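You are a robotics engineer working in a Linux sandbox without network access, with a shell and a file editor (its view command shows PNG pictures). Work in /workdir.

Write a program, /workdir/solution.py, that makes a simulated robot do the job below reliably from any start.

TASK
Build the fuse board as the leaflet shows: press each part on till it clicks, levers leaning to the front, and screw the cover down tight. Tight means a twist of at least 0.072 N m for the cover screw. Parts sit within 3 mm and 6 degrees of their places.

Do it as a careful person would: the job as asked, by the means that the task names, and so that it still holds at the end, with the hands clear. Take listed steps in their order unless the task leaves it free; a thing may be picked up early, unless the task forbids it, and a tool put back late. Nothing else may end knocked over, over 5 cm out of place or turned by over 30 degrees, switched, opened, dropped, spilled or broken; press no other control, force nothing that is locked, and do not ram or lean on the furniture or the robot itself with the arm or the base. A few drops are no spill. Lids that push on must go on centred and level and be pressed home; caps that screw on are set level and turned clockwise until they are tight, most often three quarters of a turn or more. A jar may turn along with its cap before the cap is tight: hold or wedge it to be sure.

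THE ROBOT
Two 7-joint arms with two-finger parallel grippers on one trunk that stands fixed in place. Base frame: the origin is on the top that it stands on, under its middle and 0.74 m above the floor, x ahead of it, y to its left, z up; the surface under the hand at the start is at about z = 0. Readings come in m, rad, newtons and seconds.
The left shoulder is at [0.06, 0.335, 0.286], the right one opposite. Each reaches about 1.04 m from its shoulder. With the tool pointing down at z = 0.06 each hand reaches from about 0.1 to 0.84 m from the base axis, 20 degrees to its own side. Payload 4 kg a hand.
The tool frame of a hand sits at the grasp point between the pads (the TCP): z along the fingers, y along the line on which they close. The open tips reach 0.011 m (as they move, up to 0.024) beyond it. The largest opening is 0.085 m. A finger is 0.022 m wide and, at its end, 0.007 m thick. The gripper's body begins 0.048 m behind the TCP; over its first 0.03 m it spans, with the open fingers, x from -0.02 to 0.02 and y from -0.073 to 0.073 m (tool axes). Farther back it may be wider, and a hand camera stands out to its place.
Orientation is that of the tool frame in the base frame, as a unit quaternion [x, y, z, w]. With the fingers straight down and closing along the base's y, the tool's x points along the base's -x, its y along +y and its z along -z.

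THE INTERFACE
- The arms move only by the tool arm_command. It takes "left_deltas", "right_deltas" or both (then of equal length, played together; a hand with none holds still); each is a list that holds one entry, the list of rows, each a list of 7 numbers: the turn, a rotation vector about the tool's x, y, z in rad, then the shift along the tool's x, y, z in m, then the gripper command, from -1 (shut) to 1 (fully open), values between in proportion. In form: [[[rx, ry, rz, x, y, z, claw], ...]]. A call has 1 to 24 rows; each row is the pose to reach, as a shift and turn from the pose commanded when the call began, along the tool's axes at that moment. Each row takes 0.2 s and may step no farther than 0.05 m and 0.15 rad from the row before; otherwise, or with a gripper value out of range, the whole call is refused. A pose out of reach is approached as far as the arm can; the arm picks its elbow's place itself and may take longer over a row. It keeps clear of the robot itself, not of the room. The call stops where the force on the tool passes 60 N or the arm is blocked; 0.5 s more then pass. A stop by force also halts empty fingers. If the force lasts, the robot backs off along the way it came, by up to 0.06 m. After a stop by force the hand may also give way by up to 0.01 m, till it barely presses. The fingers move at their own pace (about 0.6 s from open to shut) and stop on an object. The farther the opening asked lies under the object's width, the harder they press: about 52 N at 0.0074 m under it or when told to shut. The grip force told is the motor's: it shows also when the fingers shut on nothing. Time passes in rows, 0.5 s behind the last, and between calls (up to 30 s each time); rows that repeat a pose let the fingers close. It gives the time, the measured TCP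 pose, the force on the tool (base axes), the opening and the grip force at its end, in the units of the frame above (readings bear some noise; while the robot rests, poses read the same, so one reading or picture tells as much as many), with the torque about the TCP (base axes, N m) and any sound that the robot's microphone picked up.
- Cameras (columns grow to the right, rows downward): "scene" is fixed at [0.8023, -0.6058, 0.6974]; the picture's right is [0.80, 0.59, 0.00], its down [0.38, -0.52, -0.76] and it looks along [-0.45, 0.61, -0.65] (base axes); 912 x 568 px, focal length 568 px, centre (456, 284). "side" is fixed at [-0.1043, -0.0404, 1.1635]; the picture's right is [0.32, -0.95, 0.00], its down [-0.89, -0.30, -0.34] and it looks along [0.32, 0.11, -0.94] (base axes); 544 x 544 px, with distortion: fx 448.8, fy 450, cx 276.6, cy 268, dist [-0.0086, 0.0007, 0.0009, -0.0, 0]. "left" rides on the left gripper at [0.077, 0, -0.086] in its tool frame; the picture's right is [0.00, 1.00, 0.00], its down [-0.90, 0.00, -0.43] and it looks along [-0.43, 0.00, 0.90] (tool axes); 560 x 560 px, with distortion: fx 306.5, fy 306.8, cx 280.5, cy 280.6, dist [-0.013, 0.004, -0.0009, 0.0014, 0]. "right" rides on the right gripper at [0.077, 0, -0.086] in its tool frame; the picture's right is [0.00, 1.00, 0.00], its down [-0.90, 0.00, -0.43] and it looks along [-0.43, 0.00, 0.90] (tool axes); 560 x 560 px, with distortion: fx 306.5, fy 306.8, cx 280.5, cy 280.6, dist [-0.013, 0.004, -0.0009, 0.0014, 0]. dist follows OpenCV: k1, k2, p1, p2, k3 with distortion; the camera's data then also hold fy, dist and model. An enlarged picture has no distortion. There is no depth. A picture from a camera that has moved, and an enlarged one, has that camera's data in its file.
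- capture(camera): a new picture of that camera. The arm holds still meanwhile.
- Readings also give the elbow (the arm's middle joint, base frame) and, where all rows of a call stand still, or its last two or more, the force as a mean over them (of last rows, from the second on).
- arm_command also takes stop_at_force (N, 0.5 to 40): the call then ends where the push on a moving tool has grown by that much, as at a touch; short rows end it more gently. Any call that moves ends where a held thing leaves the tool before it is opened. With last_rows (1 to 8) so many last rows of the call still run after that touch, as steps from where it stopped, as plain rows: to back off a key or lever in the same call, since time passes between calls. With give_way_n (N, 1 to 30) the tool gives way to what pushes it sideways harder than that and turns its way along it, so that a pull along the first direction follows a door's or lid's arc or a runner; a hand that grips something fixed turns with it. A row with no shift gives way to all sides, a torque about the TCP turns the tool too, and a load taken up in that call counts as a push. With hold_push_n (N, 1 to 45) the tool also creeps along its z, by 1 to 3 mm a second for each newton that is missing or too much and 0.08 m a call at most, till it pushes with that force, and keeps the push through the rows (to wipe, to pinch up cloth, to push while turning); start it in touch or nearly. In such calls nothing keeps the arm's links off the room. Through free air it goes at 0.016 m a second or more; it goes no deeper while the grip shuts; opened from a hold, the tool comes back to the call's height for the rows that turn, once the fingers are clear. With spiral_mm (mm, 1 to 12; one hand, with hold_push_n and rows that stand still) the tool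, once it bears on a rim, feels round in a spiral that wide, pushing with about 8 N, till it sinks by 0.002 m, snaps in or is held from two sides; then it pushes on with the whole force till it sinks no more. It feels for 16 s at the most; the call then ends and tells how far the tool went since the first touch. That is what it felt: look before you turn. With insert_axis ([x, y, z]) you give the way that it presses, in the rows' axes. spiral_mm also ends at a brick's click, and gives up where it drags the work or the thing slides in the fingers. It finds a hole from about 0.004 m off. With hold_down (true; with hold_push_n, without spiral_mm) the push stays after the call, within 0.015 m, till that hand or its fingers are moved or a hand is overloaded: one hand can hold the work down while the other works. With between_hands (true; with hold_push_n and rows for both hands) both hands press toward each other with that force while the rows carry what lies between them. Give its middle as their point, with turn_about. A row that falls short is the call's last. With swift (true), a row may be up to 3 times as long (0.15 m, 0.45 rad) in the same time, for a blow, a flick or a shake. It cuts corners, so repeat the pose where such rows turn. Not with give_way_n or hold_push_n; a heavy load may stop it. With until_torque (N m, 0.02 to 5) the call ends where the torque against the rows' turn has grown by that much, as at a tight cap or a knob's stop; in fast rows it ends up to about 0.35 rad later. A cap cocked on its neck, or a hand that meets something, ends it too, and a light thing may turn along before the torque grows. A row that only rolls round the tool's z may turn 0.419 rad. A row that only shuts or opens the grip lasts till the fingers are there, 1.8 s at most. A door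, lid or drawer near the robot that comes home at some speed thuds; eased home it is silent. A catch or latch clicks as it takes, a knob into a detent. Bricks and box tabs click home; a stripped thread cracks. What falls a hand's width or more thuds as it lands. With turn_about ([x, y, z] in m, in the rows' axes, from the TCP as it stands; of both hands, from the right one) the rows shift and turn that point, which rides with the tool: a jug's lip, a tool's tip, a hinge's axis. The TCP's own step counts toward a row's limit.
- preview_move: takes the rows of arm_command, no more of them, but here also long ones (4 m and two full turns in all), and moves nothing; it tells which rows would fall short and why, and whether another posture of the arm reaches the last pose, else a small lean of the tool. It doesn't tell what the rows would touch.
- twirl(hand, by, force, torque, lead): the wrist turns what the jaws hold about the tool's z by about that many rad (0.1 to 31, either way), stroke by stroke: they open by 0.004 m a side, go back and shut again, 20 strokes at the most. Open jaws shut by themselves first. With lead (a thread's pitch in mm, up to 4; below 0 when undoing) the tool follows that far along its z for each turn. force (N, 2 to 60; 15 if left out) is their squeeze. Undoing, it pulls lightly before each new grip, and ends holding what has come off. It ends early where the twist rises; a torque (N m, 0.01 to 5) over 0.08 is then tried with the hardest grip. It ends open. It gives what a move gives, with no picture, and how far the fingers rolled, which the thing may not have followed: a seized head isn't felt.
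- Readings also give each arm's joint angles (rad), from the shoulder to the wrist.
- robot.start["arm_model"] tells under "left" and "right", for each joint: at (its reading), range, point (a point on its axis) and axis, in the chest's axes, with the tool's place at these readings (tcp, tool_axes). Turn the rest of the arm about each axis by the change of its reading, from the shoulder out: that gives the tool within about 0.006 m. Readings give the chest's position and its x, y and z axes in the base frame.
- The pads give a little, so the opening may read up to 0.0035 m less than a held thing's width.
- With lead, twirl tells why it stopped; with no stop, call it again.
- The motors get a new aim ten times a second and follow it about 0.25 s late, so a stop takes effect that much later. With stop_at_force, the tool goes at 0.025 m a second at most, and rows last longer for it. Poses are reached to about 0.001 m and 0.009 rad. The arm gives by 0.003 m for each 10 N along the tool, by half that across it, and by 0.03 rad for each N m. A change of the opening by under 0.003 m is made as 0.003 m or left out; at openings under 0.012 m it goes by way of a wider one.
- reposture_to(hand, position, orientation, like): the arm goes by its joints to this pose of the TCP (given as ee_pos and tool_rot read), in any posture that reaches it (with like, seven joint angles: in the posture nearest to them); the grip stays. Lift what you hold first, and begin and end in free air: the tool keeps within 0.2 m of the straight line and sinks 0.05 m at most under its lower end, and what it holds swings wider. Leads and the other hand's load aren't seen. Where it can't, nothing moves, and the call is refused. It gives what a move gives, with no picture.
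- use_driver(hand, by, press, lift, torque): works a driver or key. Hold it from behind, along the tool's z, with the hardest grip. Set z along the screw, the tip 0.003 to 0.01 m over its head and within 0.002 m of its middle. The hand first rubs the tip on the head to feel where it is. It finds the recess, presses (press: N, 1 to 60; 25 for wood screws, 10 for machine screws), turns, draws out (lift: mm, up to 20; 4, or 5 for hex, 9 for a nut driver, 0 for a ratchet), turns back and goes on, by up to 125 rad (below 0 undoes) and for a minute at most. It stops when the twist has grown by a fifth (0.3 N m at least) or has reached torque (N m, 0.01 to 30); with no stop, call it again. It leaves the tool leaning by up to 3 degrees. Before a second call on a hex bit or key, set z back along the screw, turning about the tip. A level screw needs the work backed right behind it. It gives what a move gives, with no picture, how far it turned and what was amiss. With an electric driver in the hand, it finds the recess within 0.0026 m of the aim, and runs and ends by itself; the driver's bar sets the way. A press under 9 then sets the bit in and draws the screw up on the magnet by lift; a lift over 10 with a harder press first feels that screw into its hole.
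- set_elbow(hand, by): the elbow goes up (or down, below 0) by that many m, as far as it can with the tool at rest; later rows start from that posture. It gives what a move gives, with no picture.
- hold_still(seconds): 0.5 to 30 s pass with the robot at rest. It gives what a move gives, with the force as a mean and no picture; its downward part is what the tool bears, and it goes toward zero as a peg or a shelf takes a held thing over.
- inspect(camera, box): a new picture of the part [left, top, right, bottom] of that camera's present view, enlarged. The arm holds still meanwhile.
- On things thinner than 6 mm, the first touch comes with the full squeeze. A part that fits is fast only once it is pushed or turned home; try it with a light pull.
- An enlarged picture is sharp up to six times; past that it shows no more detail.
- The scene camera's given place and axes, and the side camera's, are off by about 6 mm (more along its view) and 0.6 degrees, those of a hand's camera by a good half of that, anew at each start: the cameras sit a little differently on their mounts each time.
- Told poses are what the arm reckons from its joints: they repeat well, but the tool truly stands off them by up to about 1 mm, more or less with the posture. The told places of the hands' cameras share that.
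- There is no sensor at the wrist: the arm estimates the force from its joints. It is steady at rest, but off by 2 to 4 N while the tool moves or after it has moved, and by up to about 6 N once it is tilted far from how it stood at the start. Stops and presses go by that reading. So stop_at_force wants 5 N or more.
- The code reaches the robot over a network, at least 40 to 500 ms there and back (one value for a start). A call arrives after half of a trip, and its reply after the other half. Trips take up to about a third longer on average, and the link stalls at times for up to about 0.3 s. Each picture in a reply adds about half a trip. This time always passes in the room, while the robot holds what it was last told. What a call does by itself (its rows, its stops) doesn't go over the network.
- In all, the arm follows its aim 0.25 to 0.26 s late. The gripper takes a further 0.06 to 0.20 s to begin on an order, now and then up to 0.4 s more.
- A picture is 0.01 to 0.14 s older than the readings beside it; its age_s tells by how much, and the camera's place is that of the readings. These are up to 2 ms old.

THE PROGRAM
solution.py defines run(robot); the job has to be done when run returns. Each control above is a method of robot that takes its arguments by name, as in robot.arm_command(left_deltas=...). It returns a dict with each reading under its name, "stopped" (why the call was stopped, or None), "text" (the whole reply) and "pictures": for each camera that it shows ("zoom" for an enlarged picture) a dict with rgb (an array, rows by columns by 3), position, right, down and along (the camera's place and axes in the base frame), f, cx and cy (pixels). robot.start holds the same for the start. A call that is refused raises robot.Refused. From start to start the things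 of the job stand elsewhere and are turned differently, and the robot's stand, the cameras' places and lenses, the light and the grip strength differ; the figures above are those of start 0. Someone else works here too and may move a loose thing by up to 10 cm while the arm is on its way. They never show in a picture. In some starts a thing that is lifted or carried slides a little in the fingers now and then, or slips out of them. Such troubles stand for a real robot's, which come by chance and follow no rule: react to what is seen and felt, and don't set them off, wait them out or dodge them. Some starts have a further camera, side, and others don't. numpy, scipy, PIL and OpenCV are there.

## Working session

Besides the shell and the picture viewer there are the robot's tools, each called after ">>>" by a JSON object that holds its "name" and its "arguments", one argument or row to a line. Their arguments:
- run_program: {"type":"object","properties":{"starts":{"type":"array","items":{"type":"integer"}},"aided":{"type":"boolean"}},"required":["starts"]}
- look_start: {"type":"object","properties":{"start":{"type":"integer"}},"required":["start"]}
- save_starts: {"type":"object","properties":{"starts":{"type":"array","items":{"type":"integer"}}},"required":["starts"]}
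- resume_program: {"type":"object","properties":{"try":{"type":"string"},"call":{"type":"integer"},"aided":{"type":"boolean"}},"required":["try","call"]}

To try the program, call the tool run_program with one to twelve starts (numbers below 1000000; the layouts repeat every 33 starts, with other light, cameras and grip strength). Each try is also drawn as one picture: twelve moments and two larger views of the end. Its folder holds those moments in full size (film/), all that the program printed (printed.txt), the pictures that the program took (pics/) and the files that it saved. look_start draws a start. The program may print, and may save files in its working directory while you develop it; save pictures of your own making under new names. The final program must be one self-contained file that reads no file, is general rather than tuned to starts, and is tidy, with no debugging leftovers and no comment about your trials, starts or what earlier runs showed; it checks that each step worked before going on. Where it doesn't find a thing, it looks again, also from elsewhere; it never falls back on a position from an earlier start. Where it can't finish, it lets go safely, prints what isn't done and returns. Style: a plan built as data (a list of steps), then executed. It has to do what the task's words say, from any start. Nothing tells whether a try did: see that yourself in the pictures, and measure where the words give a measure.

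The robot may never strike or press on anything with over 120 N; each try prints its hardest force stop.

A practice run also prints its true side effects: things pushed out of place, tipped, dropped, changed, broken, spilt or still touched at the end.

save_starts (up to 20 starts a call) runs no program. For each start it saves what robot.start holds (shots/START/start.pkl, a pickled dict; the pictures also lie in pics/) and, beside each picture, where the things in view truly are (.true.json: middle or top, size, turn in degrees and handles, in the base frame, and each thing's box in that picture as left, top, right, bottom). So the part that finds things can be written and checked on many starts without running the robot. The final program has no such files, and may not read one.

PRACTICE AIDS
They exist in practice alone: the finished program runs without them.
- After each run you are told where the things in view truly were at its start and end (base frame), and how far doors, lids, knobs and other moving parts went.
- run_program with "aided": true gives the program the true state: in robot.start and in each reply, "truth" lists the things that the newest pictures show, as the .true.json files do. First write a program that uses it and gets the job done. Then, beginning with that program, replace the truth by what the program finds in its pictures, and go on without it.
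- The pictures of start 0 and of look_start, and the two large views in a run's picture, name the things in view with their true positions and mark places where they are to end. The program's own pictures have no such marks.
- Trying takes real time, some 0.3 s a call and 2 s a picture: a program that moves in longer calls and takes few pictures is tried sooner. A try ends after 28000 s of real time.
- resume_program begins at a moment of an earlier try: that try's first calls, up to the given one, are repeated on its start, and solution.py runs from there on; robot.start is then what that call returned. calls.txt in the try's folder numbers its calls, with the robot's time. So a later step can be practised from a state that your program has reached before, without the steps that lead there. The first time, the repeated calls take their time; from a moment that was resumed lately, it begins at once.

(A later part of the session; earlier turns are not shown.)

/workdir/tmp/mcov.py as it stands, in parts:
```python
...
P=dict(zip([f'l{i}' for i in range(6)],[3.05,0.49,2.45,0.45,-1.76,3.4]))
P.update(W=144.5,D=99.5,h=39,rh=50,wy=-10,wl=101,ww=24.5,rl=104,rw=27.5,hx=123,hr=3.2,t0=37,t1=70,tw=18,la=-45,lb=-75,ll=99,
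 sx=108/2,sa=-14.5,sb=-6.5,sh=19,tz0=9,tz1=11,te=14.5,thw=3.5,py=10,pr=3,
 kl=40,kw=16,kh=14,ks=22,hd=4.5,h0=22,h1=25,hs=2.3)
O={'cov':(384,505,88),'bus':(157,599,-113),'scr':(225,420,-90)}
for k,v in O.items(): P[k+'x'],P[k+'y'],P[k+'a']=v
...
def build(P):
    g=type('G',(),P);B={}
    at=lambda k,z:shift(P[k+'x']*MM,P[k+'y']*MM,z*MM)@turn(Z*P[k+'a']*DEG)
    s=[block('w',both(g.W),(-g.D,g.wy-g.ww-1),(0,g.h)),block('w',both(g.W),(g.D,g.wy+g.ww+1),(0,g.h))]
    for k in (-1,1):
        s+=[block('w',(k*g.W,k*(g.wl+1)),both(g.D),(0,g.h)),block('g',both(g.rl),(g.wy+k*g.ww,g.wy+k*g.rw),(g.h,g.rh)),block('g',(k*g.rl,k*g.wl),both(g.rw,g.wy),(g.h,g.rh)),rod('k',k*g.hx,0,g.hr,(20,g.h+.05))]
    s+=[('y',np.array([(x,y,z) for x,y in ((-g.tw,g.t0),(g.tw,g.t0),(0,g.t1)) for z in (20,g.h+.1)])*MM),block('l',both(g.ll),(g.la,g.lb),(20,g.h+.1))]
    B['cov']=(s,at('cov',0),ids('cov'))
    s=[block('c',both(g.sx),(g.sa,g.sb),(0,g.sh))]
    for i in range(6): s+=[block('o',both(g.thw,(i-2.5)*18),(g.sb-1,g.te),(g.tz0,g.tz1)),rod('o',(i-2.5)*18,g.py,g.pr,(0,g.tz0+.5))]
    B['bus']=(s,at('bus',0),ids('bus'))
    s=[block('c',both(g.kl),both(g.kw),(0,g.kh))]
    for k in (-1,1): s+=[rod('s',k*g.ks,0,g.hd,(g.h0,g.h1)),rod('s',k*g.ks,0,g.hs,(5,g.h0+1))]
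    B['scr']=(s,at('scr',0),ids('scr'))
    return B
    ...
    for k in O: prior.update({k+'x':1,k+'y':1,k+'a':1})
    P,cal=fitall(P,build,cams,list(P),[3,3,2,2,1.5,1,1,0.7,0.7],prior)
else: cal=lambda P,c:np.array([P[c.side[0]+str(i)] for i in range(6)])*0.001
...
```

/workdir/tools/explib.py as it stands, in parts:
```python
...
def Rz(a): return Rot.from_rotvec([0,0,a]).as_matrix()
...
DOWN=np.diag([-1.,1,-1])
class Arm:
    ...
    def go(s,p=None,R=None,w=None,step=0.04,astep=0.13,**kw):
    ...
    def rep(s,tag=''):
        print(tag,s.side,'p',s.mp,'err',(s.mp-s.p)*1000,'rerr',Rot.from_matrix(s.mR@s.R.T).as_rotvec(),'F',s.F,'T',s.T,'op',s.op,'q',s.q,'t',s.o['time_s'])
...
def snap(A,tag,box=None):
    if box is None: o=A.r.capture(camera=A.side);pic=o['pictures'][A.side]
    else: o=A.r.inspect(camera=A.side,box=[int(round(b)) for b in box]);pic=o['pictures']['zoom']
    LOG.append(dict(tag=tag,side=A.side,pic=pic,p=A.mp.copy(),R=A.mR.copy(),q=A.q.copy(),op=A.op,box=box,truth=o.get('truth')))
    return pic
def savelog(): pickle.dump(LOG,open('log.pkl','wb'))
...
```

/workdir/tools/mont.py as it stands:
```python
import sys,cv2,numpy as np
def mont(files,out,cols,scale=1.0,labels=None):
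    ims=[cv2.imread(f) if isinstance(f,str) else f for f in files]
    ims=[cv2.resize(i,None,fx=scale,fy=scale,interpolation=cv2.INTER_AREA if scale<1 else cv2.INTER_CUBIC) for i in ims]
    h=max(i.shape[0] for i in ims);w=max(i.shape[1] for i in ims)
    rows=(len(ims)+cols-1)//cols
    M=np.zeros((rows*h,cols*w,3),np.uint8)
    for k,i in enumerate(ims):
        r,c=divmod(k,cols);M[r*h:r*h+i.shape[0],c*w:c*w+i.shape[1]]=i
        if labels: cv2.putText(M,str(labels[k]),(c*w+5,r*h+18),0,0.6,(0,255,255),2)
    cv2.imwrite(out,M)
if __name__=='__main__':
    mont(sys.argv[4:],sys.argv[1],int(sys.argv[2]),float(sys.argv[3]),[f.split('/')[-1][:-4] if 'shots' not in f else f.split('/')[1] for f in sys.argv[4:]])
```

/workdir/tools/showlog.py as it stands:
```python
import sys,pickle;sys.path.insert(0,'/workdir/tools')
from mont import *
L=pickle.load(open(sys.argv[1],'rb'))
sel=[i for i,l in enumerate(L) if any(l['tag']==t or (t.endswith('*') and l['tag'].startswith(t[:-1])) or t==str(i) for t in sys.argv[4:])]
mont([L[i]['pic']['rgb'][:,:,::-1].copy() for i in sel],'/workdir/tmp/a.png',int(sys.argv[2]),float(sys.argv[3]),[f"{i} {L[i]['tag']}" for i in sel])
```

View /workdir/tmp/a.png

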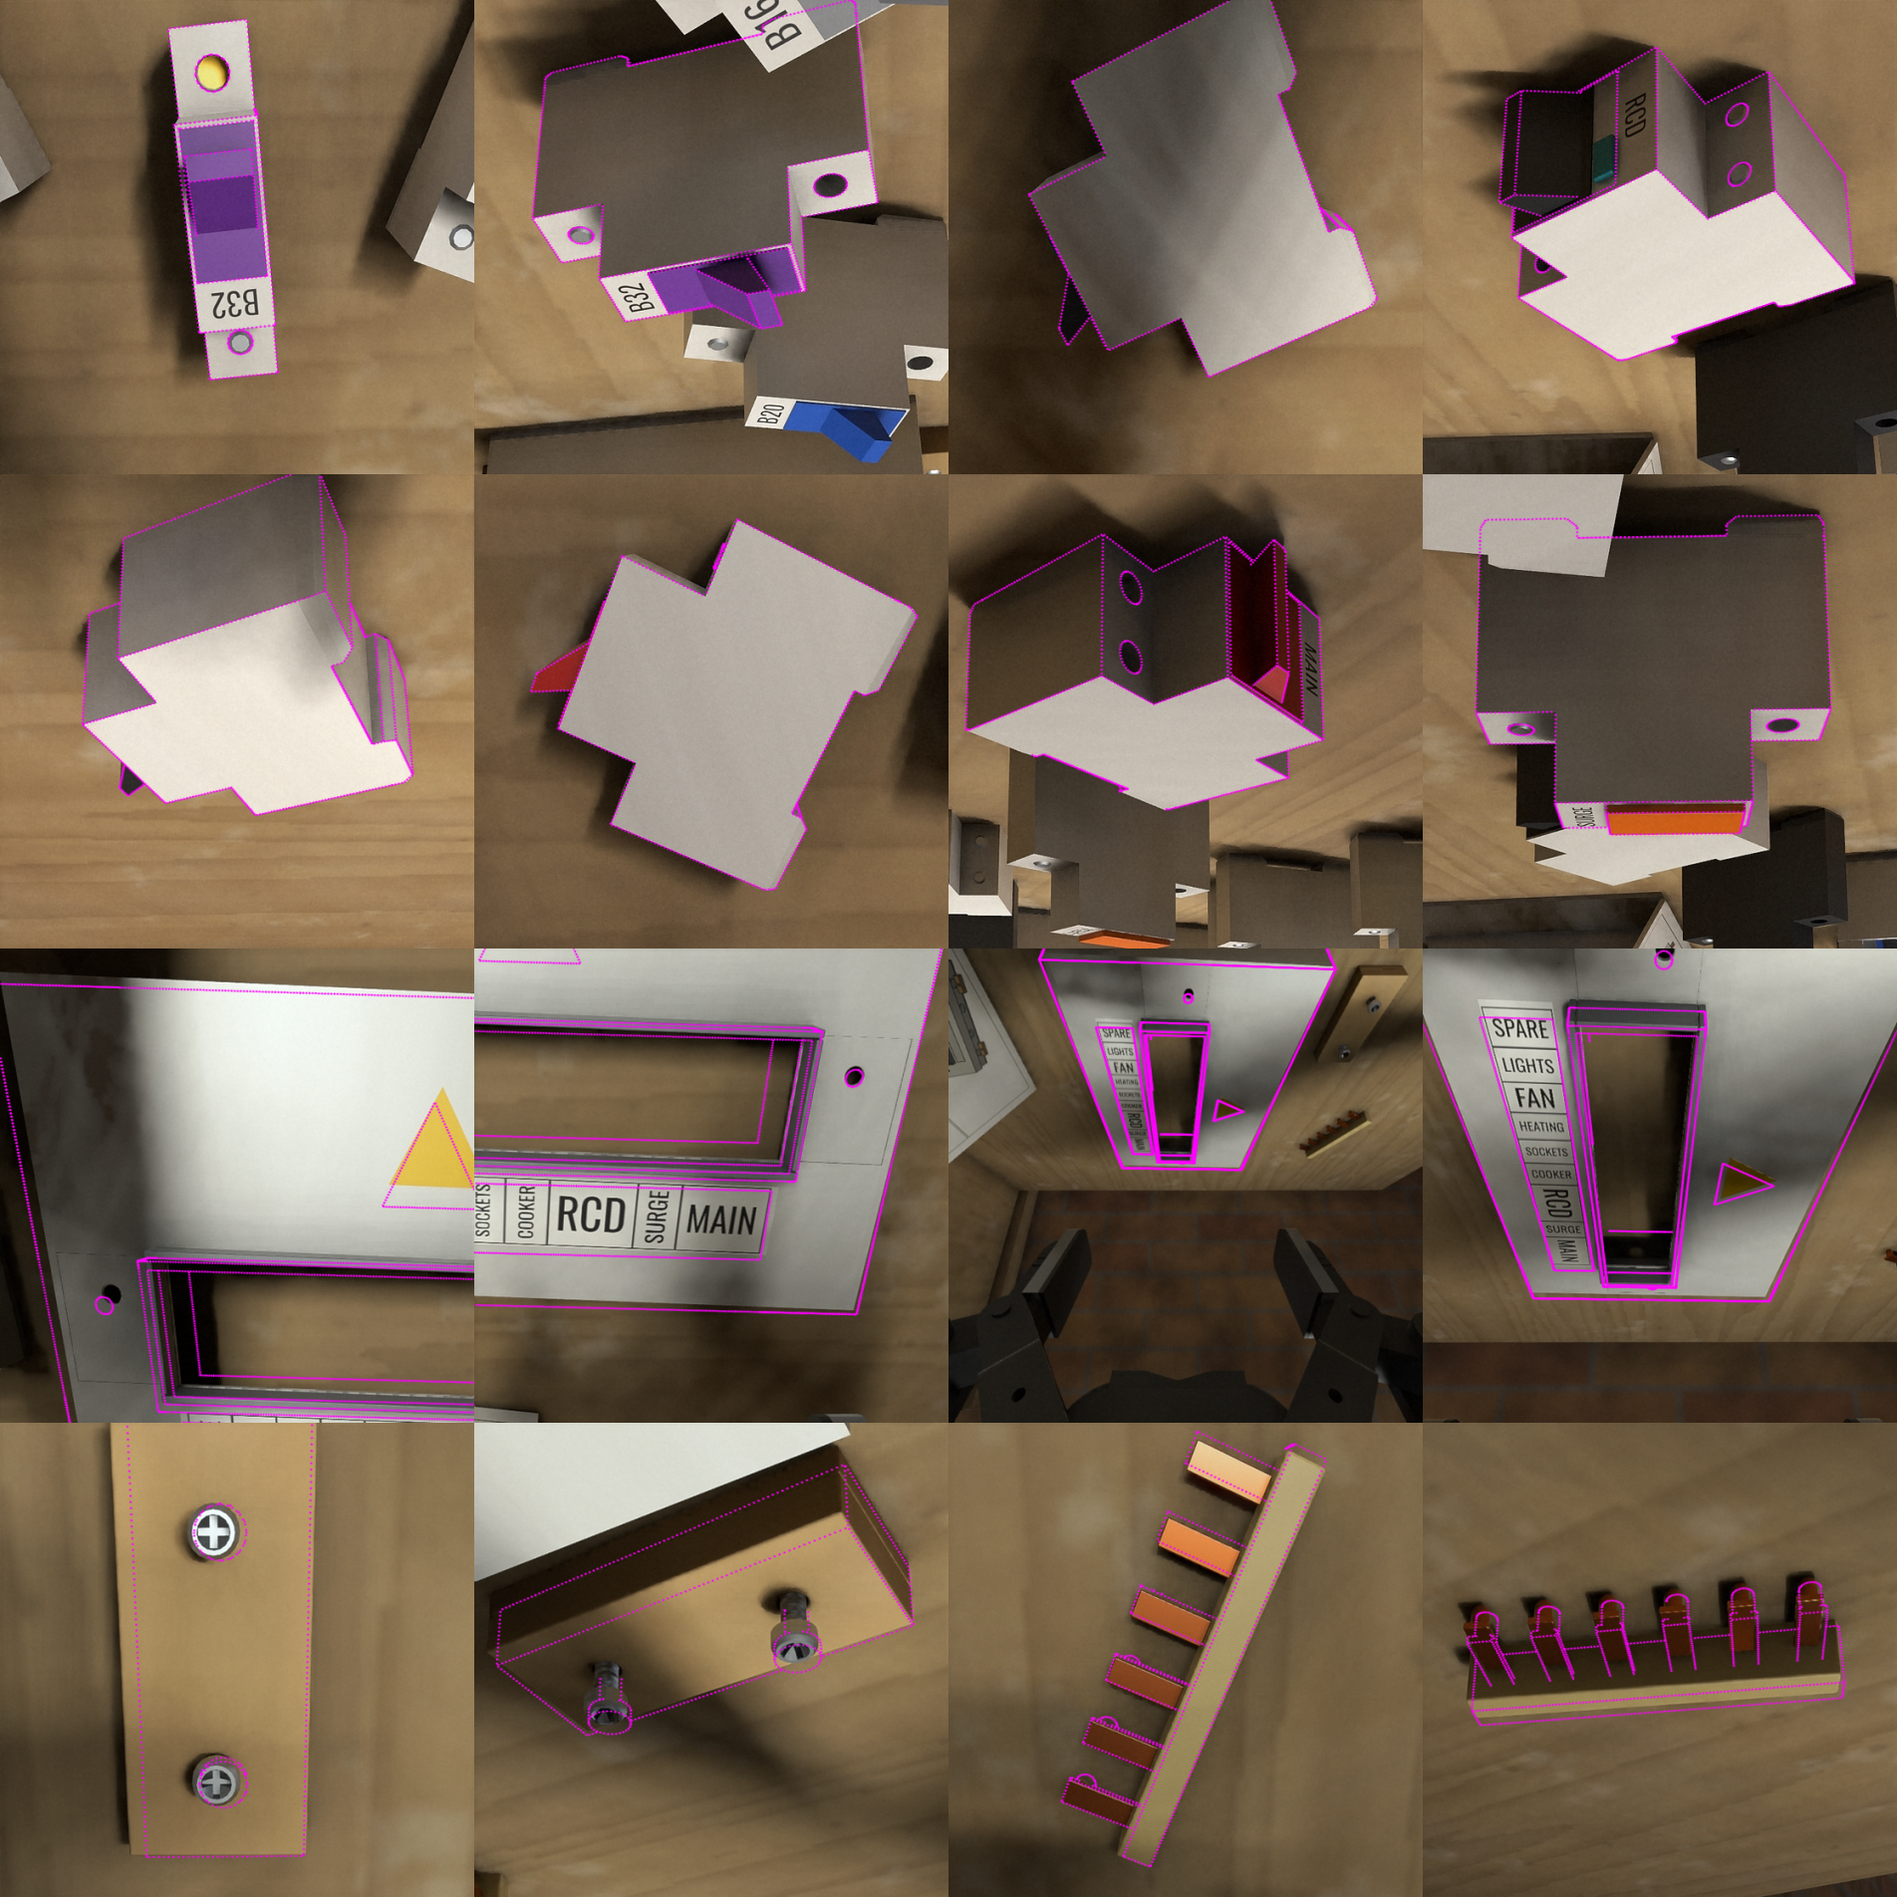

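```bash
cd /workdir; sed -i "s/(-g.D,g.wy-g.ww-1),(0,g.h))/(-g.D,g.wy-g.ww-1),(g.h-3,g.h))/; s/(g.D,g.wy+g.ww+1),(0,g.h))/(g.D,g.wy+g.ww+1),(g.h-3,g.h))/; s/both(g.D),(0,g.h)),block('g',both(g.rl)/both(g.D),(g.h-3,g.h)),block('w',(k*g.W,k*(g.W-3)),both(g.D),(0,g.h)),block('w',both(g.W),(k*g.D,k*(g.D-3)),(0,g.h)),block('g',both(g.rl)/; s/(20,g.h+/(g.h-1,g.h+/g; s/t0=37,t1=70,tw=18,la=-45,lb=-75,ll=99/t0=42,t1=72,tw=18,la=-42,lb=-72,ll=99/; s/h=39,/h=38,/; s/(384,505,88)/(383,505.5,88)/; s/(225,420,-90)/(225.7,420,-90)/; s/(157,599,-113)/(156.5,599.8,-113)/; s/kw=16,kh=14/kw=17,kh=12/; s/tz0=9,tz1=11/tz0=8,tz1=9.5/; s/pr=3,/pr=2.5,/" tmp/mcov.py; sed -i "s/P,cal=fitall(P,build,cams,list(P),\[3,3/P,cal=fitall(P,build,cams,[k for k in P if k[:3] in O or k[0]=='v' or k in('h','kh','sh','tz1')],[4,3,3],prior);P,cal=fitall(P,build,cams,list(P),[2/" tmp/mcov.py; python3 tmp/mcov.py 1 | tail -2
```

```text
0.7 12339 med 0.13
l0=3.12(±0.4) l1=-0.02(±0.3) l2=2.73(±0.4) l3=0.10(±0.7) l4=-1.99(±0.8) l5=3.13(±0.8) W=144.87 D=99.89 h=34.66 rh=47.95 wy=-10.06 wl=101.66 ww=24.87 rl=103.77 rw=27.88 hx=122.61 hr=3.02 t0=42.39 t1=73.04 tw=17.71 la=-40.11 lb=-73.86 ll=99.43 sx=53.67 sa=-14.88(±1.0) sb=-4.99(±1.0) sh=17.81 tz0=7.67 tz1=7.79 te=14.35(±1.0) thw=3.46 py=11.16(±1.0) pr=2.18 kl=39.45 kw=17.76 kh=14.22 ks=21.73 hd=3.78 h0=20.59(±0.3) h1=24.55 hs=2.54 covx=384.36(±0.4) covy=506.72(±0.4) cova=87.28 busx=157.63(±0.9) busy=599.74(±0.6) busa=-113.54 scrx=227.31(±0.5) scry=419.36(±0.5) scra=-90.23
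```

View /workdir/tmp/b.png

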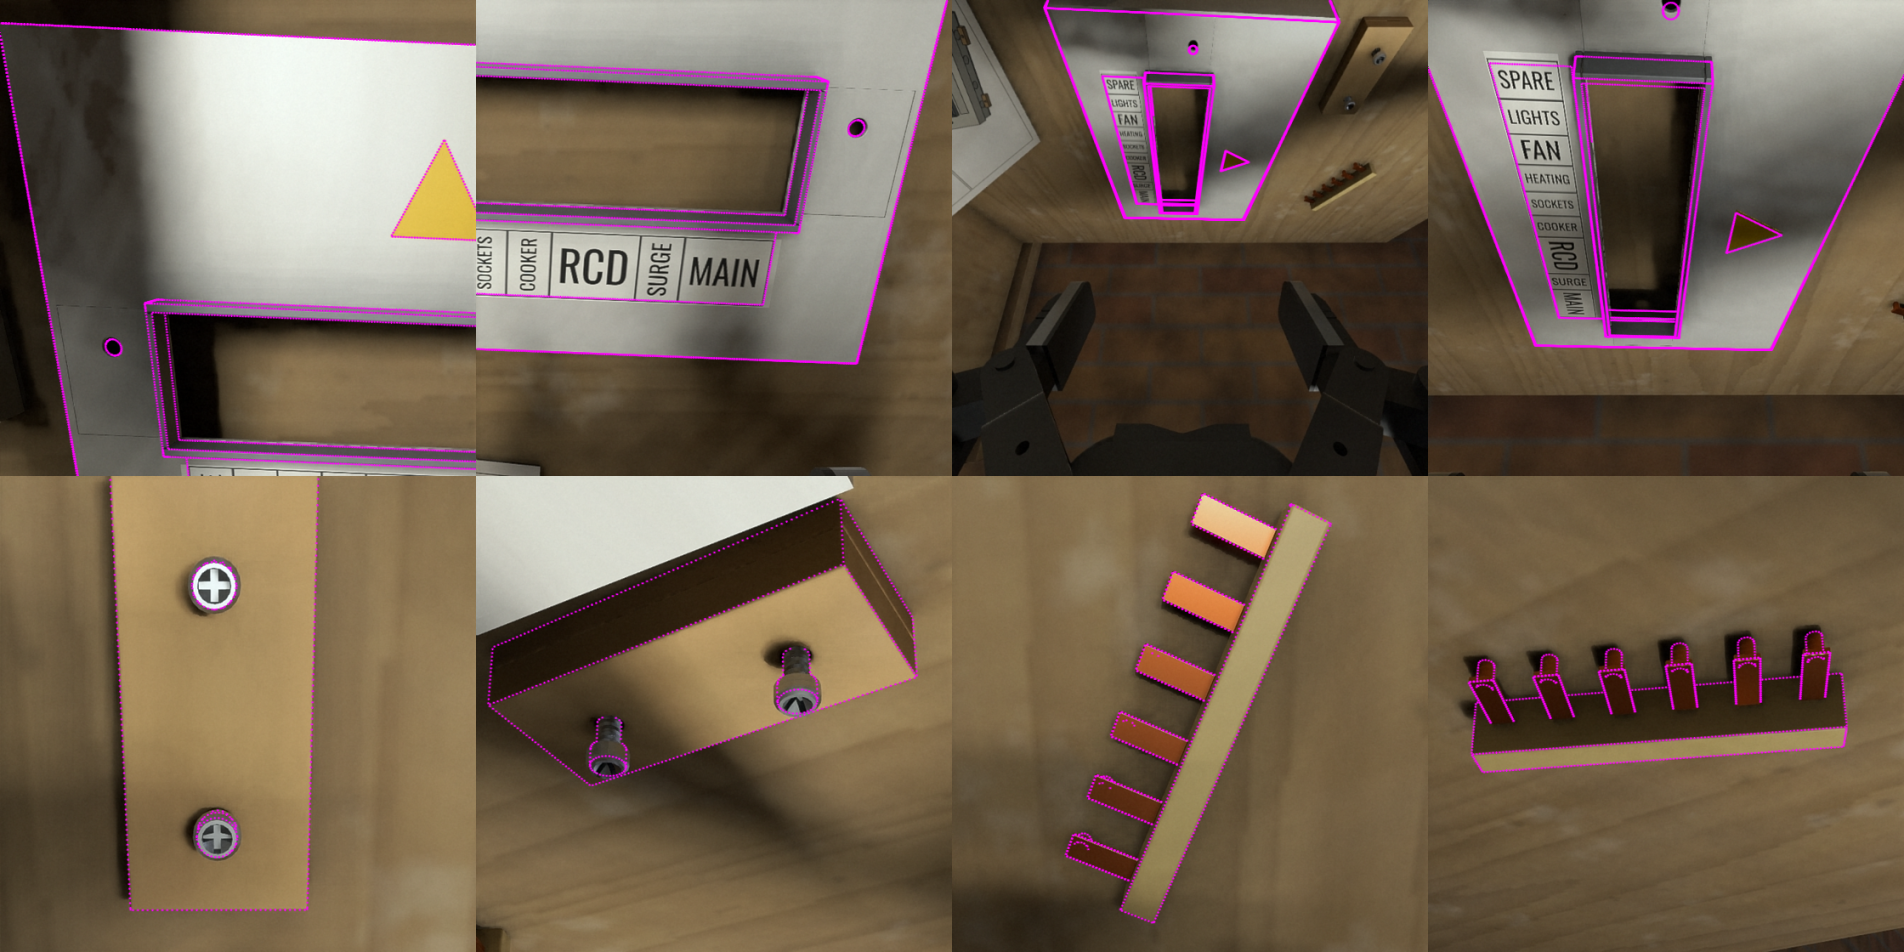

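```bash
cd /workdir
cat >> tools/explib.py <<'E'
def brief(o):
    keep=[l for l in o['text'].split('\n') if not any(l.startswith(k) for k in ('left_','right_','chest','time_s','left joints','right joints'))]
    print('   >>',o['stopped'],keep,[k for k in o if k not in ('stopped','text','truth','pictures') and not k.startswith(('left','right','chest','time'))])
def tr(robot,*names,cam='side'):
    o=robot.capture(camera=cam)
    print('   truth',[(t['name'],t['centre'],t['yaw'],t['tilt']) for t in o['truth'] if t['name'] in names])
E
cat > tmp/e1.py <<'E'
def run(robot):
    L=Arm(robot,'left');A=Arm(robot,'right');rad=math.radians
    RB=Rz(rad(-90.4));B=np.array([0.31505,0.18545,0])
    box=lambda x,y,z:B+RB@np.array([x,y,z])*0.001
    L.go([0.38,0.5,0.35])
    for name,c,yaw,sx,dx,dy in (('purple',(0.279,-0.138),-84.2,0,0,0),('blue',(0.255,-0.07),-110,-18,1.0,1.5),('grey',(0.24,-0.212),-66,-36,-2,-2)):
        R=Rz(rad(yaw))@DOWN;p=np.array([*c,0.078])+Rz(rad(yaw))@[-0.004,0,0]
        A.go(p+[0,0,0.12],R,0.062);A.go(p);A.rep('at')
        brief(A.go(w=0));A.rep('grip')
        A.go(p+[0,0,0.13]);A.rep('lift');snap(A,name+'held')
        A.go(box(sx-4+dx,-10+dy,78+7+110),RB@DOWN)
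        A.go(box(sx-4+dx,-10+dy,78+7+12));A.rep('over');snap(A,name+'over')
        for k in range(7):
            o=A.go(A.p-[0,0,0.003]);A.rep('down');brief(o)
            if o['stopped']:break
        snap(A,name+'in');tr(robot,name+' breaker',cam='right')
        A.go(A.p+[0,0,0.008]);A.rep('pull')
        A.go(A.p-[0,0,0.004]);A.rep('back')
        A.go(w=0.06);A.go(A.p+[0,0,0.12]);tr(robot,name+' breaker',cam='right')
    savelog()
E
cat tools/explib.py tmp/e1.py > solution.py
```

```text
(no output)
```

>>> {"name": "run_program", "arguments": {
  "starts": [0],
  "aided": true
}}

```text
start 0: the program ran to its end; ended at 86 s after 67 calls; force stops 0; side effects: none; picture: runs/006_start0/film.png
truly, at the start (base frame, m): fuse board cover middle [0.384, 0.505, 0.025], turned 88.0 degrees; blank module middle [0.442, -0.008, 0.036], turned -65.0 degrees; green breaker middle [0.142, -0.018, 0.041], turned -115.0 degrees; yellow breaker middle [0.206, -0.271, 0.041], turned -95.0 degrees; grey breaker middle [0.24, -0.212, 0.041], turned -66.0 degrees; blue breaker middle [0.255, -0.07, 0.041], turned -110.0 degrees; purple breaker middle [0.279, -0.138, 0.041], turned -84.0 degrees; earth leakage trip middle [0.479, -0.109, 0.018], turned -103.0 degrees; surge module middle [0.431, -0.243, 0.037], turned -104.0 degrees; main isolator middle [0.451, -0.336, 0.018], turned -152.0 degrees; busbar middle [0.157, 0.599, 0.01], turned -113.0 degrees; green terminal bar middle [0.267, -0.368, 0.008], turned -2.0 degrees; blue terminal bar middle [0.016, -0.146, 0.008], turned -44.0 degrees; cover screw middle [0.225, 0.442, 0.016], turned -90.0 degrees; cover screw middle [0.225, 0.398, 0.016], turned -90.0 degrees; green screwdriver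 middle [0.478, 0.198, 0.015], turned -91.0 degrees
truly, at the end (base frame, m): fuse board cover middle [0.384, 0.505, 0.025], turned 88.0 degrees; blank module middle [0.442, -0.008, 0.036], turned -65.0 degrees; green breaker middle [0.142, -0.018, 0.041], turned -115.0 degrees; yellow breaker middle [0.206, -0.271, 0.041], turned -95.0 degrees; grey breaker middle [0.305, 0.222, 0.051], turned -90.0 degrees; blue breaker middle [0.306, 0.202, 0.05], turned -90.0 degrees; purple breaker middle [0.305, 0.174, 0.051], turned -90.0 degrees; earth leakage trip middle [0.479, -0.109, 0.018], turned -103.0 degrees; surge module middle [0.431, -0.243, 0.037], turned -104.0 degrees; main isolator middle [0.451, -0.336, 0.018], turned -152.0 degrees; busbar middle [0.157, 0.599, 0.01], turned -113.0 degrees; green terminal bar middle [0.267, -0.368, 0.008], turned -2.0 degrees; blue terminal bar middle [0.016, -0.146, 0.008], turned -44.0 degrees; cover screw middle [0.225, 0.442, 0.016], turned -90.0 degrees; cover screw middle [0.225, 0.398, 0.016], turned -90.0 degrees; green screwdriver middle [0.478, 0.198, 0.015], turned -91.0 degrees
 p [ 0.2375 -0.2082  0.2087] err [-0.8731  0.1458  0.7   ] rerr [-0.0017  0.0011 -0.003 ] F [ 0.7 -1.1 -3.3] T [0.13 0.11 0.1 ] op 0.0451 q [-0.377 -0.112 -0.864  2.274 -0.105  0.944  1.566] t 65.5
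over right p [0.3039 0.2298 0.1034] err [0.5565 2.2672 6.4   ] rerr [ 0.007  -0.0071  0.0013] F [1.6 0.7 2. ] T [-0.08  0.29 -0.03] op 0.0449 q [ 0.899  0.967 -0.59   1.129  0.524  1.178  0.089] t 70.8
down right p [0.3032 0.2276 0.0941] err [-0.1435  0.0672  0.1   ] rerr [-0.0014  0.0014  0.0013] F [-1.8 -1.4 -2. ] T [ 0.11 -0.13  0.03] op 0.0449 q [ 0.899  0.981 -0.588  1.131  0.522  1.173  0.091] t 72.2
   >> None [] []
down right p [0.3027 0.2282 0.0916] err [-0.6435  0.6672  0.6   ] rerr [-0.0014  0.0014  0.0013] F [-1.4 -1.  -1.3] T [ 0.04 -0.02  0.02] op 0.0449 q [ 0.901  0.984 -0.586  1.133  0.524  1.168  0.089] t 73.1
   >> None [] []
down right p [0.3026 0.2281 0.0885] err [-0.7435  0.5672  0.5   ] rerr [-0.0014  0.0014  0.0013] F [ 1.1 -1.5 -0.7] T [0.33 0.21 0.  ] op 0.0449 q [ 0.901  0.988 -0.585  1.134  0.525  1.162  0.087] t 74.2
   >> None [] []
down right p [0.3033 0.2284 0.0859] err [-0.0435  0.8672  0.9   ] rerr [-0.0028  0.      0.0013] F [ 0.  -0.9  1.9] T [ 0.21 -0.01 -0.01] op 0.0449 q [ 0.901  0.991 -0.583  1.138  0.527  1.157  0.087] t 75.2
   >> None [] []
down right p [0.3036 0.2277 0.0843] err [0.2565 0.1672 2.3   ] rerr [-0.0014 -0.0071  0.0013] F [ 1.3 -0.3  3.2] T [ 0.19 -0.25 -0.01] op 0.0449 q [ 0.904  0.99  -0.578  1.145  0.532  1.148  0.082] t 76.1
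   >> None [] []
down right p [0.3046 0.2276 0.0807] err [1.2565 0.0672 1.7   ] rerr [-0.0028 -0.0056  0.0013] F [ 2.3 -1.8  2.5] T [ 0.03 -0.06  0.15] op 0.0449 q [ 0.904  0.997 -0.576  1.141  0.532  1.147  0.084] t 77.1
   >> None [] []
down right p [0.3048 0.2277 0.0806] err [1.4565 0.1672 4.6   ] rerr [-0.0028 -0.0028  0.0013] F [ 1.8 -2.4  6.4] T [-0.05  0.    0.18] op 0.0449 q [ 0.902  0.997 -0.576  1.14   0.531  1.148  0.086] t 78.0
   >> None [] []
   truth [('grey breaker', [0.305, 0.224, 0.05], -90.0, 0)]
pull right p [0.3045 0.2261 0.082 ] err [ 1.1565 -1.4328 -2.    ] rerr [-0.0028 -0.0056  0.0013] F [ 4.3 -0.4 -3.5] T [ 0.03  0.12 -0.08] op 0.0451 q [ 0.901  0.991 -0.576  1.15   0.531  1.145  0.084] t 80.5
back right p [0.3045 0.2263 0.082 ] err [ 1.1565 -1.2328  2.    ] rerr [-0.0057 -0.0056  0.0013] F [ 4.  -4.   2.6] T [-0.09  0.14 -0.08] op 0.0451 q [ 0.902  0.993 -0.576  1.145  0.531  1.148  0.086] t 81.4
   truth [('grey breaker', [0.305, 0.222, 0.051], -90.0, 1)]
```

```bash
cd /workdir; cat > tools/last.sh <<'E'
ls -d /workdir/runs/* | sort -V | tail -${1:-1}
E
d=$(sh tools/last.sh); sed -E 's/ q \[.*\] t/ t/; s/  +/ /g' $d/printed.txt | grep -v ">> None \[\] \[\]" | cut -c1-220
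```

```text
at right p [ 0.2779 -0.1334 0.0782] err [-0.6958 0.6205 0.2 ] rerr [-0.0016 0.0042 -0.0036] F [ 0.8 -1. -1.3] T [-0.03 0.22 -0.14] op 0.0625 t 8.3
grip right p [ 0.2779 -0.1336 0.0785] err [-0.6958 0.4205 0.5 ] rerr [-0.0028 -0.0001 -0.0036] F [-1.7 -0.5 -1.4] T [ 0.01 -0.12 -0.03] op 0.0449 t 10.2
lift right p [ 0.2777 -0.1345 0.2081] err [-0.8958 -0.4795 0.1 ] rerr [-0.0028 -0.0001 -0.0036] F [-0.1 -0.6 -2.8] T [ 0.15 0.05 -0.01] op 0.0449 t 11.8
over right p [0.3045 0.1893 0.099 ] err [-0.5782 -0.2197 2. ] rerr [-0.0071 0.0014 0.0042] F [ 0.4 -3.7 5.2] T [0. 0.34 0.19] op 0.0449 t 16.3
down right p [0.3046 0.1893 0.0979] err [-0.4782 -0.2197 3.9 ] rerr [-0.0028 0.0028 0.0042] F [-1.6 -3.2 6.5] T [-0.14 0.18 0.37] op 0.0449 t 17.7
down right p [0.3044 0.1893 0.0972] err [-0.6782 -0.2197 6.2 ] rerr [-0.0057 0. 0.0056] F [ 0.4 -4. 11.5] T [-0.5 0.34 0.23] op 0.0449 t 18.7
down right p [0.3044 0.1895 0.0971] err [-0.6782 -0.0197 9.1 ] rerr [-0.0042 -0.0014 0.0042] F [-0.6 -4.2 15.7] T [-0.57 0.34 0.21] op 0.0449 t 19.7
down right p [0.305 0.1899 0.093 ] err [-0.0782 0.3803 8. ] rerr [-0.0014 -0.0014 0.0042] F [-1.6 -3.8 11.8] T [-0.27 0.15 0.15] op 0.0449 t 20.7
 >> None ['heard: snap'] ['heard']
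down right p [0.305 0.19 0.093] err [-0.0782 0.4803 11. ] rerr [-0.0014 -0.0014 0.0042] F [-2.5 -6. 16.9] T [-0.34 0.32 0.4 ] op 0.0449 t 21.6
down right p [0.305 0.19 0.093] err [-0.0782 0.4803 14. ] rerr [ 0.0014 -0.0014 0.0042] F [-2.3 -6.4 20.9] T [-0.39 0.03 0.28] op 0.0449 t 22.6
down right p [0.3049 0.1905 0.0928] err [-0.1782 0.9803 16.8 ] rerr [ 0.0028 -0.0028 0.0042] F [-2.6 -8.1 25.7] T [-0.34 0.23 0.18] op 0.0449 t 23.6
 truth [('purple breaker', [0.305, 0.186, 0.05], -90.0, 1)]
pull right p [0.3049 0.1908 0.0928] err [-0.1782 1.2803 8.8 ] rerr [ 0.0042 -0.0043 0.0013] F [-1.4 -3.6 13.4] T [-0.17 0.32 0.33] op 0.0449 t 25.4
back right p [0.3049 0.1909 0.0928] err [-0.1782 1.3803 12.8 ] rerr [ 0.0042 -0.0043 0.0013] F [-3. -5.3 19.6] T [-0.3 -0.21 0.32] op 0.0449 t 26.4
 truth [('purple breaker', [0.305, 0.186, 0.05], -90.0, 1)]
at right p [ 0.2554 -0.066 0.0781] err [-0.9681 0.2412 0.1 ] rerr [0. 0. 0.0009] F [ 0.6 -0.6 0.6] T [0.15 0.25 0. ] op 0.0631 t 33.5
grip right p [ 0.2556 -0.0661 0.0783] err [-0.7681 0.1412 0.3 ] rerr [-0.0005 -0.0028 0.0009] F [ 1.3 -0.3 0.6] T [0.05 0.27 0.07] op 0.0449 t 35.4
lift right p [ 0.2561 -0.0662 0.2087] err [-0.2681 0.0412 0.7 ] rerr [-0.0005 -0.0028 0.0009] F [-1.1 -0.8 -3.6] T [ 0.13 -0.09 -0.03] op 0.0449 t 37.1
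over right p [0.3072 0.2067 0.0993] err [0.5032 0.1912 2.3 ] rerr [ 0.0056 -0.0028 -0.0001] F [-1. 2.6 -0.1] T [ 0.31 -0.18 0.14] op 0.0449 t 41.8
down right p [0.3062 0.2076 0.0959] err [-0.4968 1.0912 1.9 ] rerr [ 0.0071 -0.0043 0.0042] F [0.8 2.9 0.6] T [0.23 0.2 0.17] op 0.0449 t 43.3
down right p [0.3062 0.2078 0.0939] err [-0.4968 1.2912 2.9 ] rerr [ 0.0085 -0.0057 0.0042] F [0.4 0.6 2.9] T [0.6 0.08 0.12] op 0.0449 t 44.3
down right p [0.3058 0.2083 0.0917] err [-0.8968 1.7912 3.7 ] rerr [ 0.0099 -0.0043 0.0042] F [2.8 0.7 1.7] T [ 0.54 0.34 -0.03] op 0.0449 t 45.2
down right p [0.3061 0.2091 0.0888] err [-0.5968 2.5912 3.8 ] rerr [ 0.0099 -0.0043 0.0042] F [1.7 2. 1.7] T [0.5 0.24 0.06] op 0.0449 t 46.2
down right p [0.3054 0.2097 0.0869] err [-1.2968 3.1912 4.9 ] rerr [ 0.0099 -0.0014 0.0042] F [-1. 3.3 4.1] T [ 0.42 0. -0.05] op 0.0449 t 47.2
down right p [0.3053 0.2096 0.087 ] err [-1.3968 3.0912 8. ] rerr [ 0.0127 -0.0015 0.0042] F [-0.5 3.2 8.3] T [ 0.36 0.09 -0.04] op 0.0449 t 48.2
down right p [0.3055 0.2099 0.0868] err [-1.1968 3.3912 10.8 ] rerr [ 0.0085 -0. 0.0042] F [-2.2 0.3 15.1] T [0.23 0.16 0.09] op 0.0449 t 49.2
 truth [('blue breaker', [0.306, 0.206, 0.053], -90.0, 4)]
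pull right p [0.3054 0.2094 0.0869] err [-1.2968 2.8912 2.9 ] rerr [ 0.0156 -0.0015 0.0042] F [-0.5 5. 1.8] T [ 0.57 -0.13 0.07] op 0.0449 t 50.9
back right p [0.3054 0.2096 0.0869] err [-1.2968 3.0912 6.9 ] rerr [ 0.0141 -0.0029 0.0042] F [-2.5 2. 8.6] T [ 0.42 -0.1 0.07] op 0.0449 t 51.9
 truth [('blue breaker', [0.306, 0.206, 0.054], -90.0, 3)]
at right p [ 0.2377 -0.2082 0.078 ] err [-0.6731 0.1458 0. ] rerr [ 0.0005 0.0044 -0.003 ] F [-0.1 -1. 1.6] T [ 0.04 -0.14 0.02] op 0.0627 t 61.9
grip right p [ 0.2379 -0.2082 0.0785] err [-0.4731 0.1458 0.5 ] rerr [-0.0017 0.0011 -0.003 ] F [-1. -1.1 2. ] T [ 0.01 -0.2 0.03] op 0.0451 t 63.8
lift right p [ 0.2375 -0.2082 0.2087] err [-0.8731 0.1458 0.7 ] rerr [-0.0017 0.0011 -0.003 ] F [ 0.7 -1.1 -3.3] T [0.13 0.11 0.1 ] op 0.0451 t 65.5
over right p [0.3039 0.2298 0.1034] err [0.5565 2.2672 6.4 ] rerr [ 0.007 -0.0071 0.0013] F [1.6 0.7 2. ] T [-0.08 0.29 -0.03] op 0.0449 t 70.8
down right p [0.3032 0.2276 0.0941] err [-0.1435 0.0672 0.1 ] rerr [-0.0014 0.0014 0.0013] F [-1.8 -1.4 -2. ] T [ 0.11 -0.13 0.03] op 0.0449 t 72.2
down right p [0.3027 0.2282 0.0916] err [-0.6435 0.6672 0.6 ] rerr [-0.0014 0.0014 0.0013] F [-1.4 -1. -1.3] T [ 0.04 -0.02 0.02] op 0.0449 t 73.1
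down right p [0.3026 0.2281 0.0885] err [-0.7435 0.5672 0.5 ] rerr [-0.0014 0.0014 0.0013] F [ 1.1 -1.5 -0.7] T [0.33 0.21 0. ] op 0.0449 t 74.2
down right p [0.3033 0.2284 0.0859] err [-0.0435 0.8672 0.9 ] rerr [-0.0028 0. 0.0013] F [ 0. -0.9 1.9] T [ 0.21 -0.01 -0.01] op 0.0449 t 75.2
down right p [0.3036 0.2277 0.0843] err [0.2565 0.1672 2.3 ] rerr [-0.0014 -0.0071 0.0013] F [ 1.3 -0.3 3.2] T [ 0.19 -0.25 -0.01] op 0.0449 t 76.1
down right p [0.3046 0.2276 0.0807] err [1.2565 0.0672 1.7 ] rerr [-0.0028 -0.0056 0.0013] F [ 2.3 -1.8 2.5] T [ 0.03 -0.06 0.15] op 0.0449 t 77.1
down right p [0.3048 0.2277 0.0806] err [1.4565 0.1672 4.6 ] rerr [-0.0028 -0.0028 0.0013] F [ 1.8 -2.4 6.4] T [-0.05 0. 0.18] op 0.0449 t 78.0
 truth [('grey breaker', [0.305, 0.224, 0.05], -90.0, 0)]
pull right p [0.3045 0.2261 0.082 ] err [ 1.1565 -1.4328 -2. ] rerr [-0.0028 -0.0056 0.0013] F [ 4.3 -0.4 -3.5] T [ 0.03 0.12 -0.08] op 0.0451 t 80.5
back right p [0.3045 0.2263 0.082 ] err [ 1.1565 -1.2328 2. ] rerr [-0.0057 -0.0056 0.0013] F [ 4. -4. 2.6] T [-0.09 0.14 -0.08] op 0.0451 t 81.4
 truth [('grey breaker', [0.305, 0.222, 0.051], -90.0, 1)]
```

```bash
cd /workdir; python3 tools/showlog.py runs/006_start0/log.pkl 3 1 purple* blue* grey*
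```

```text
(no output)
```

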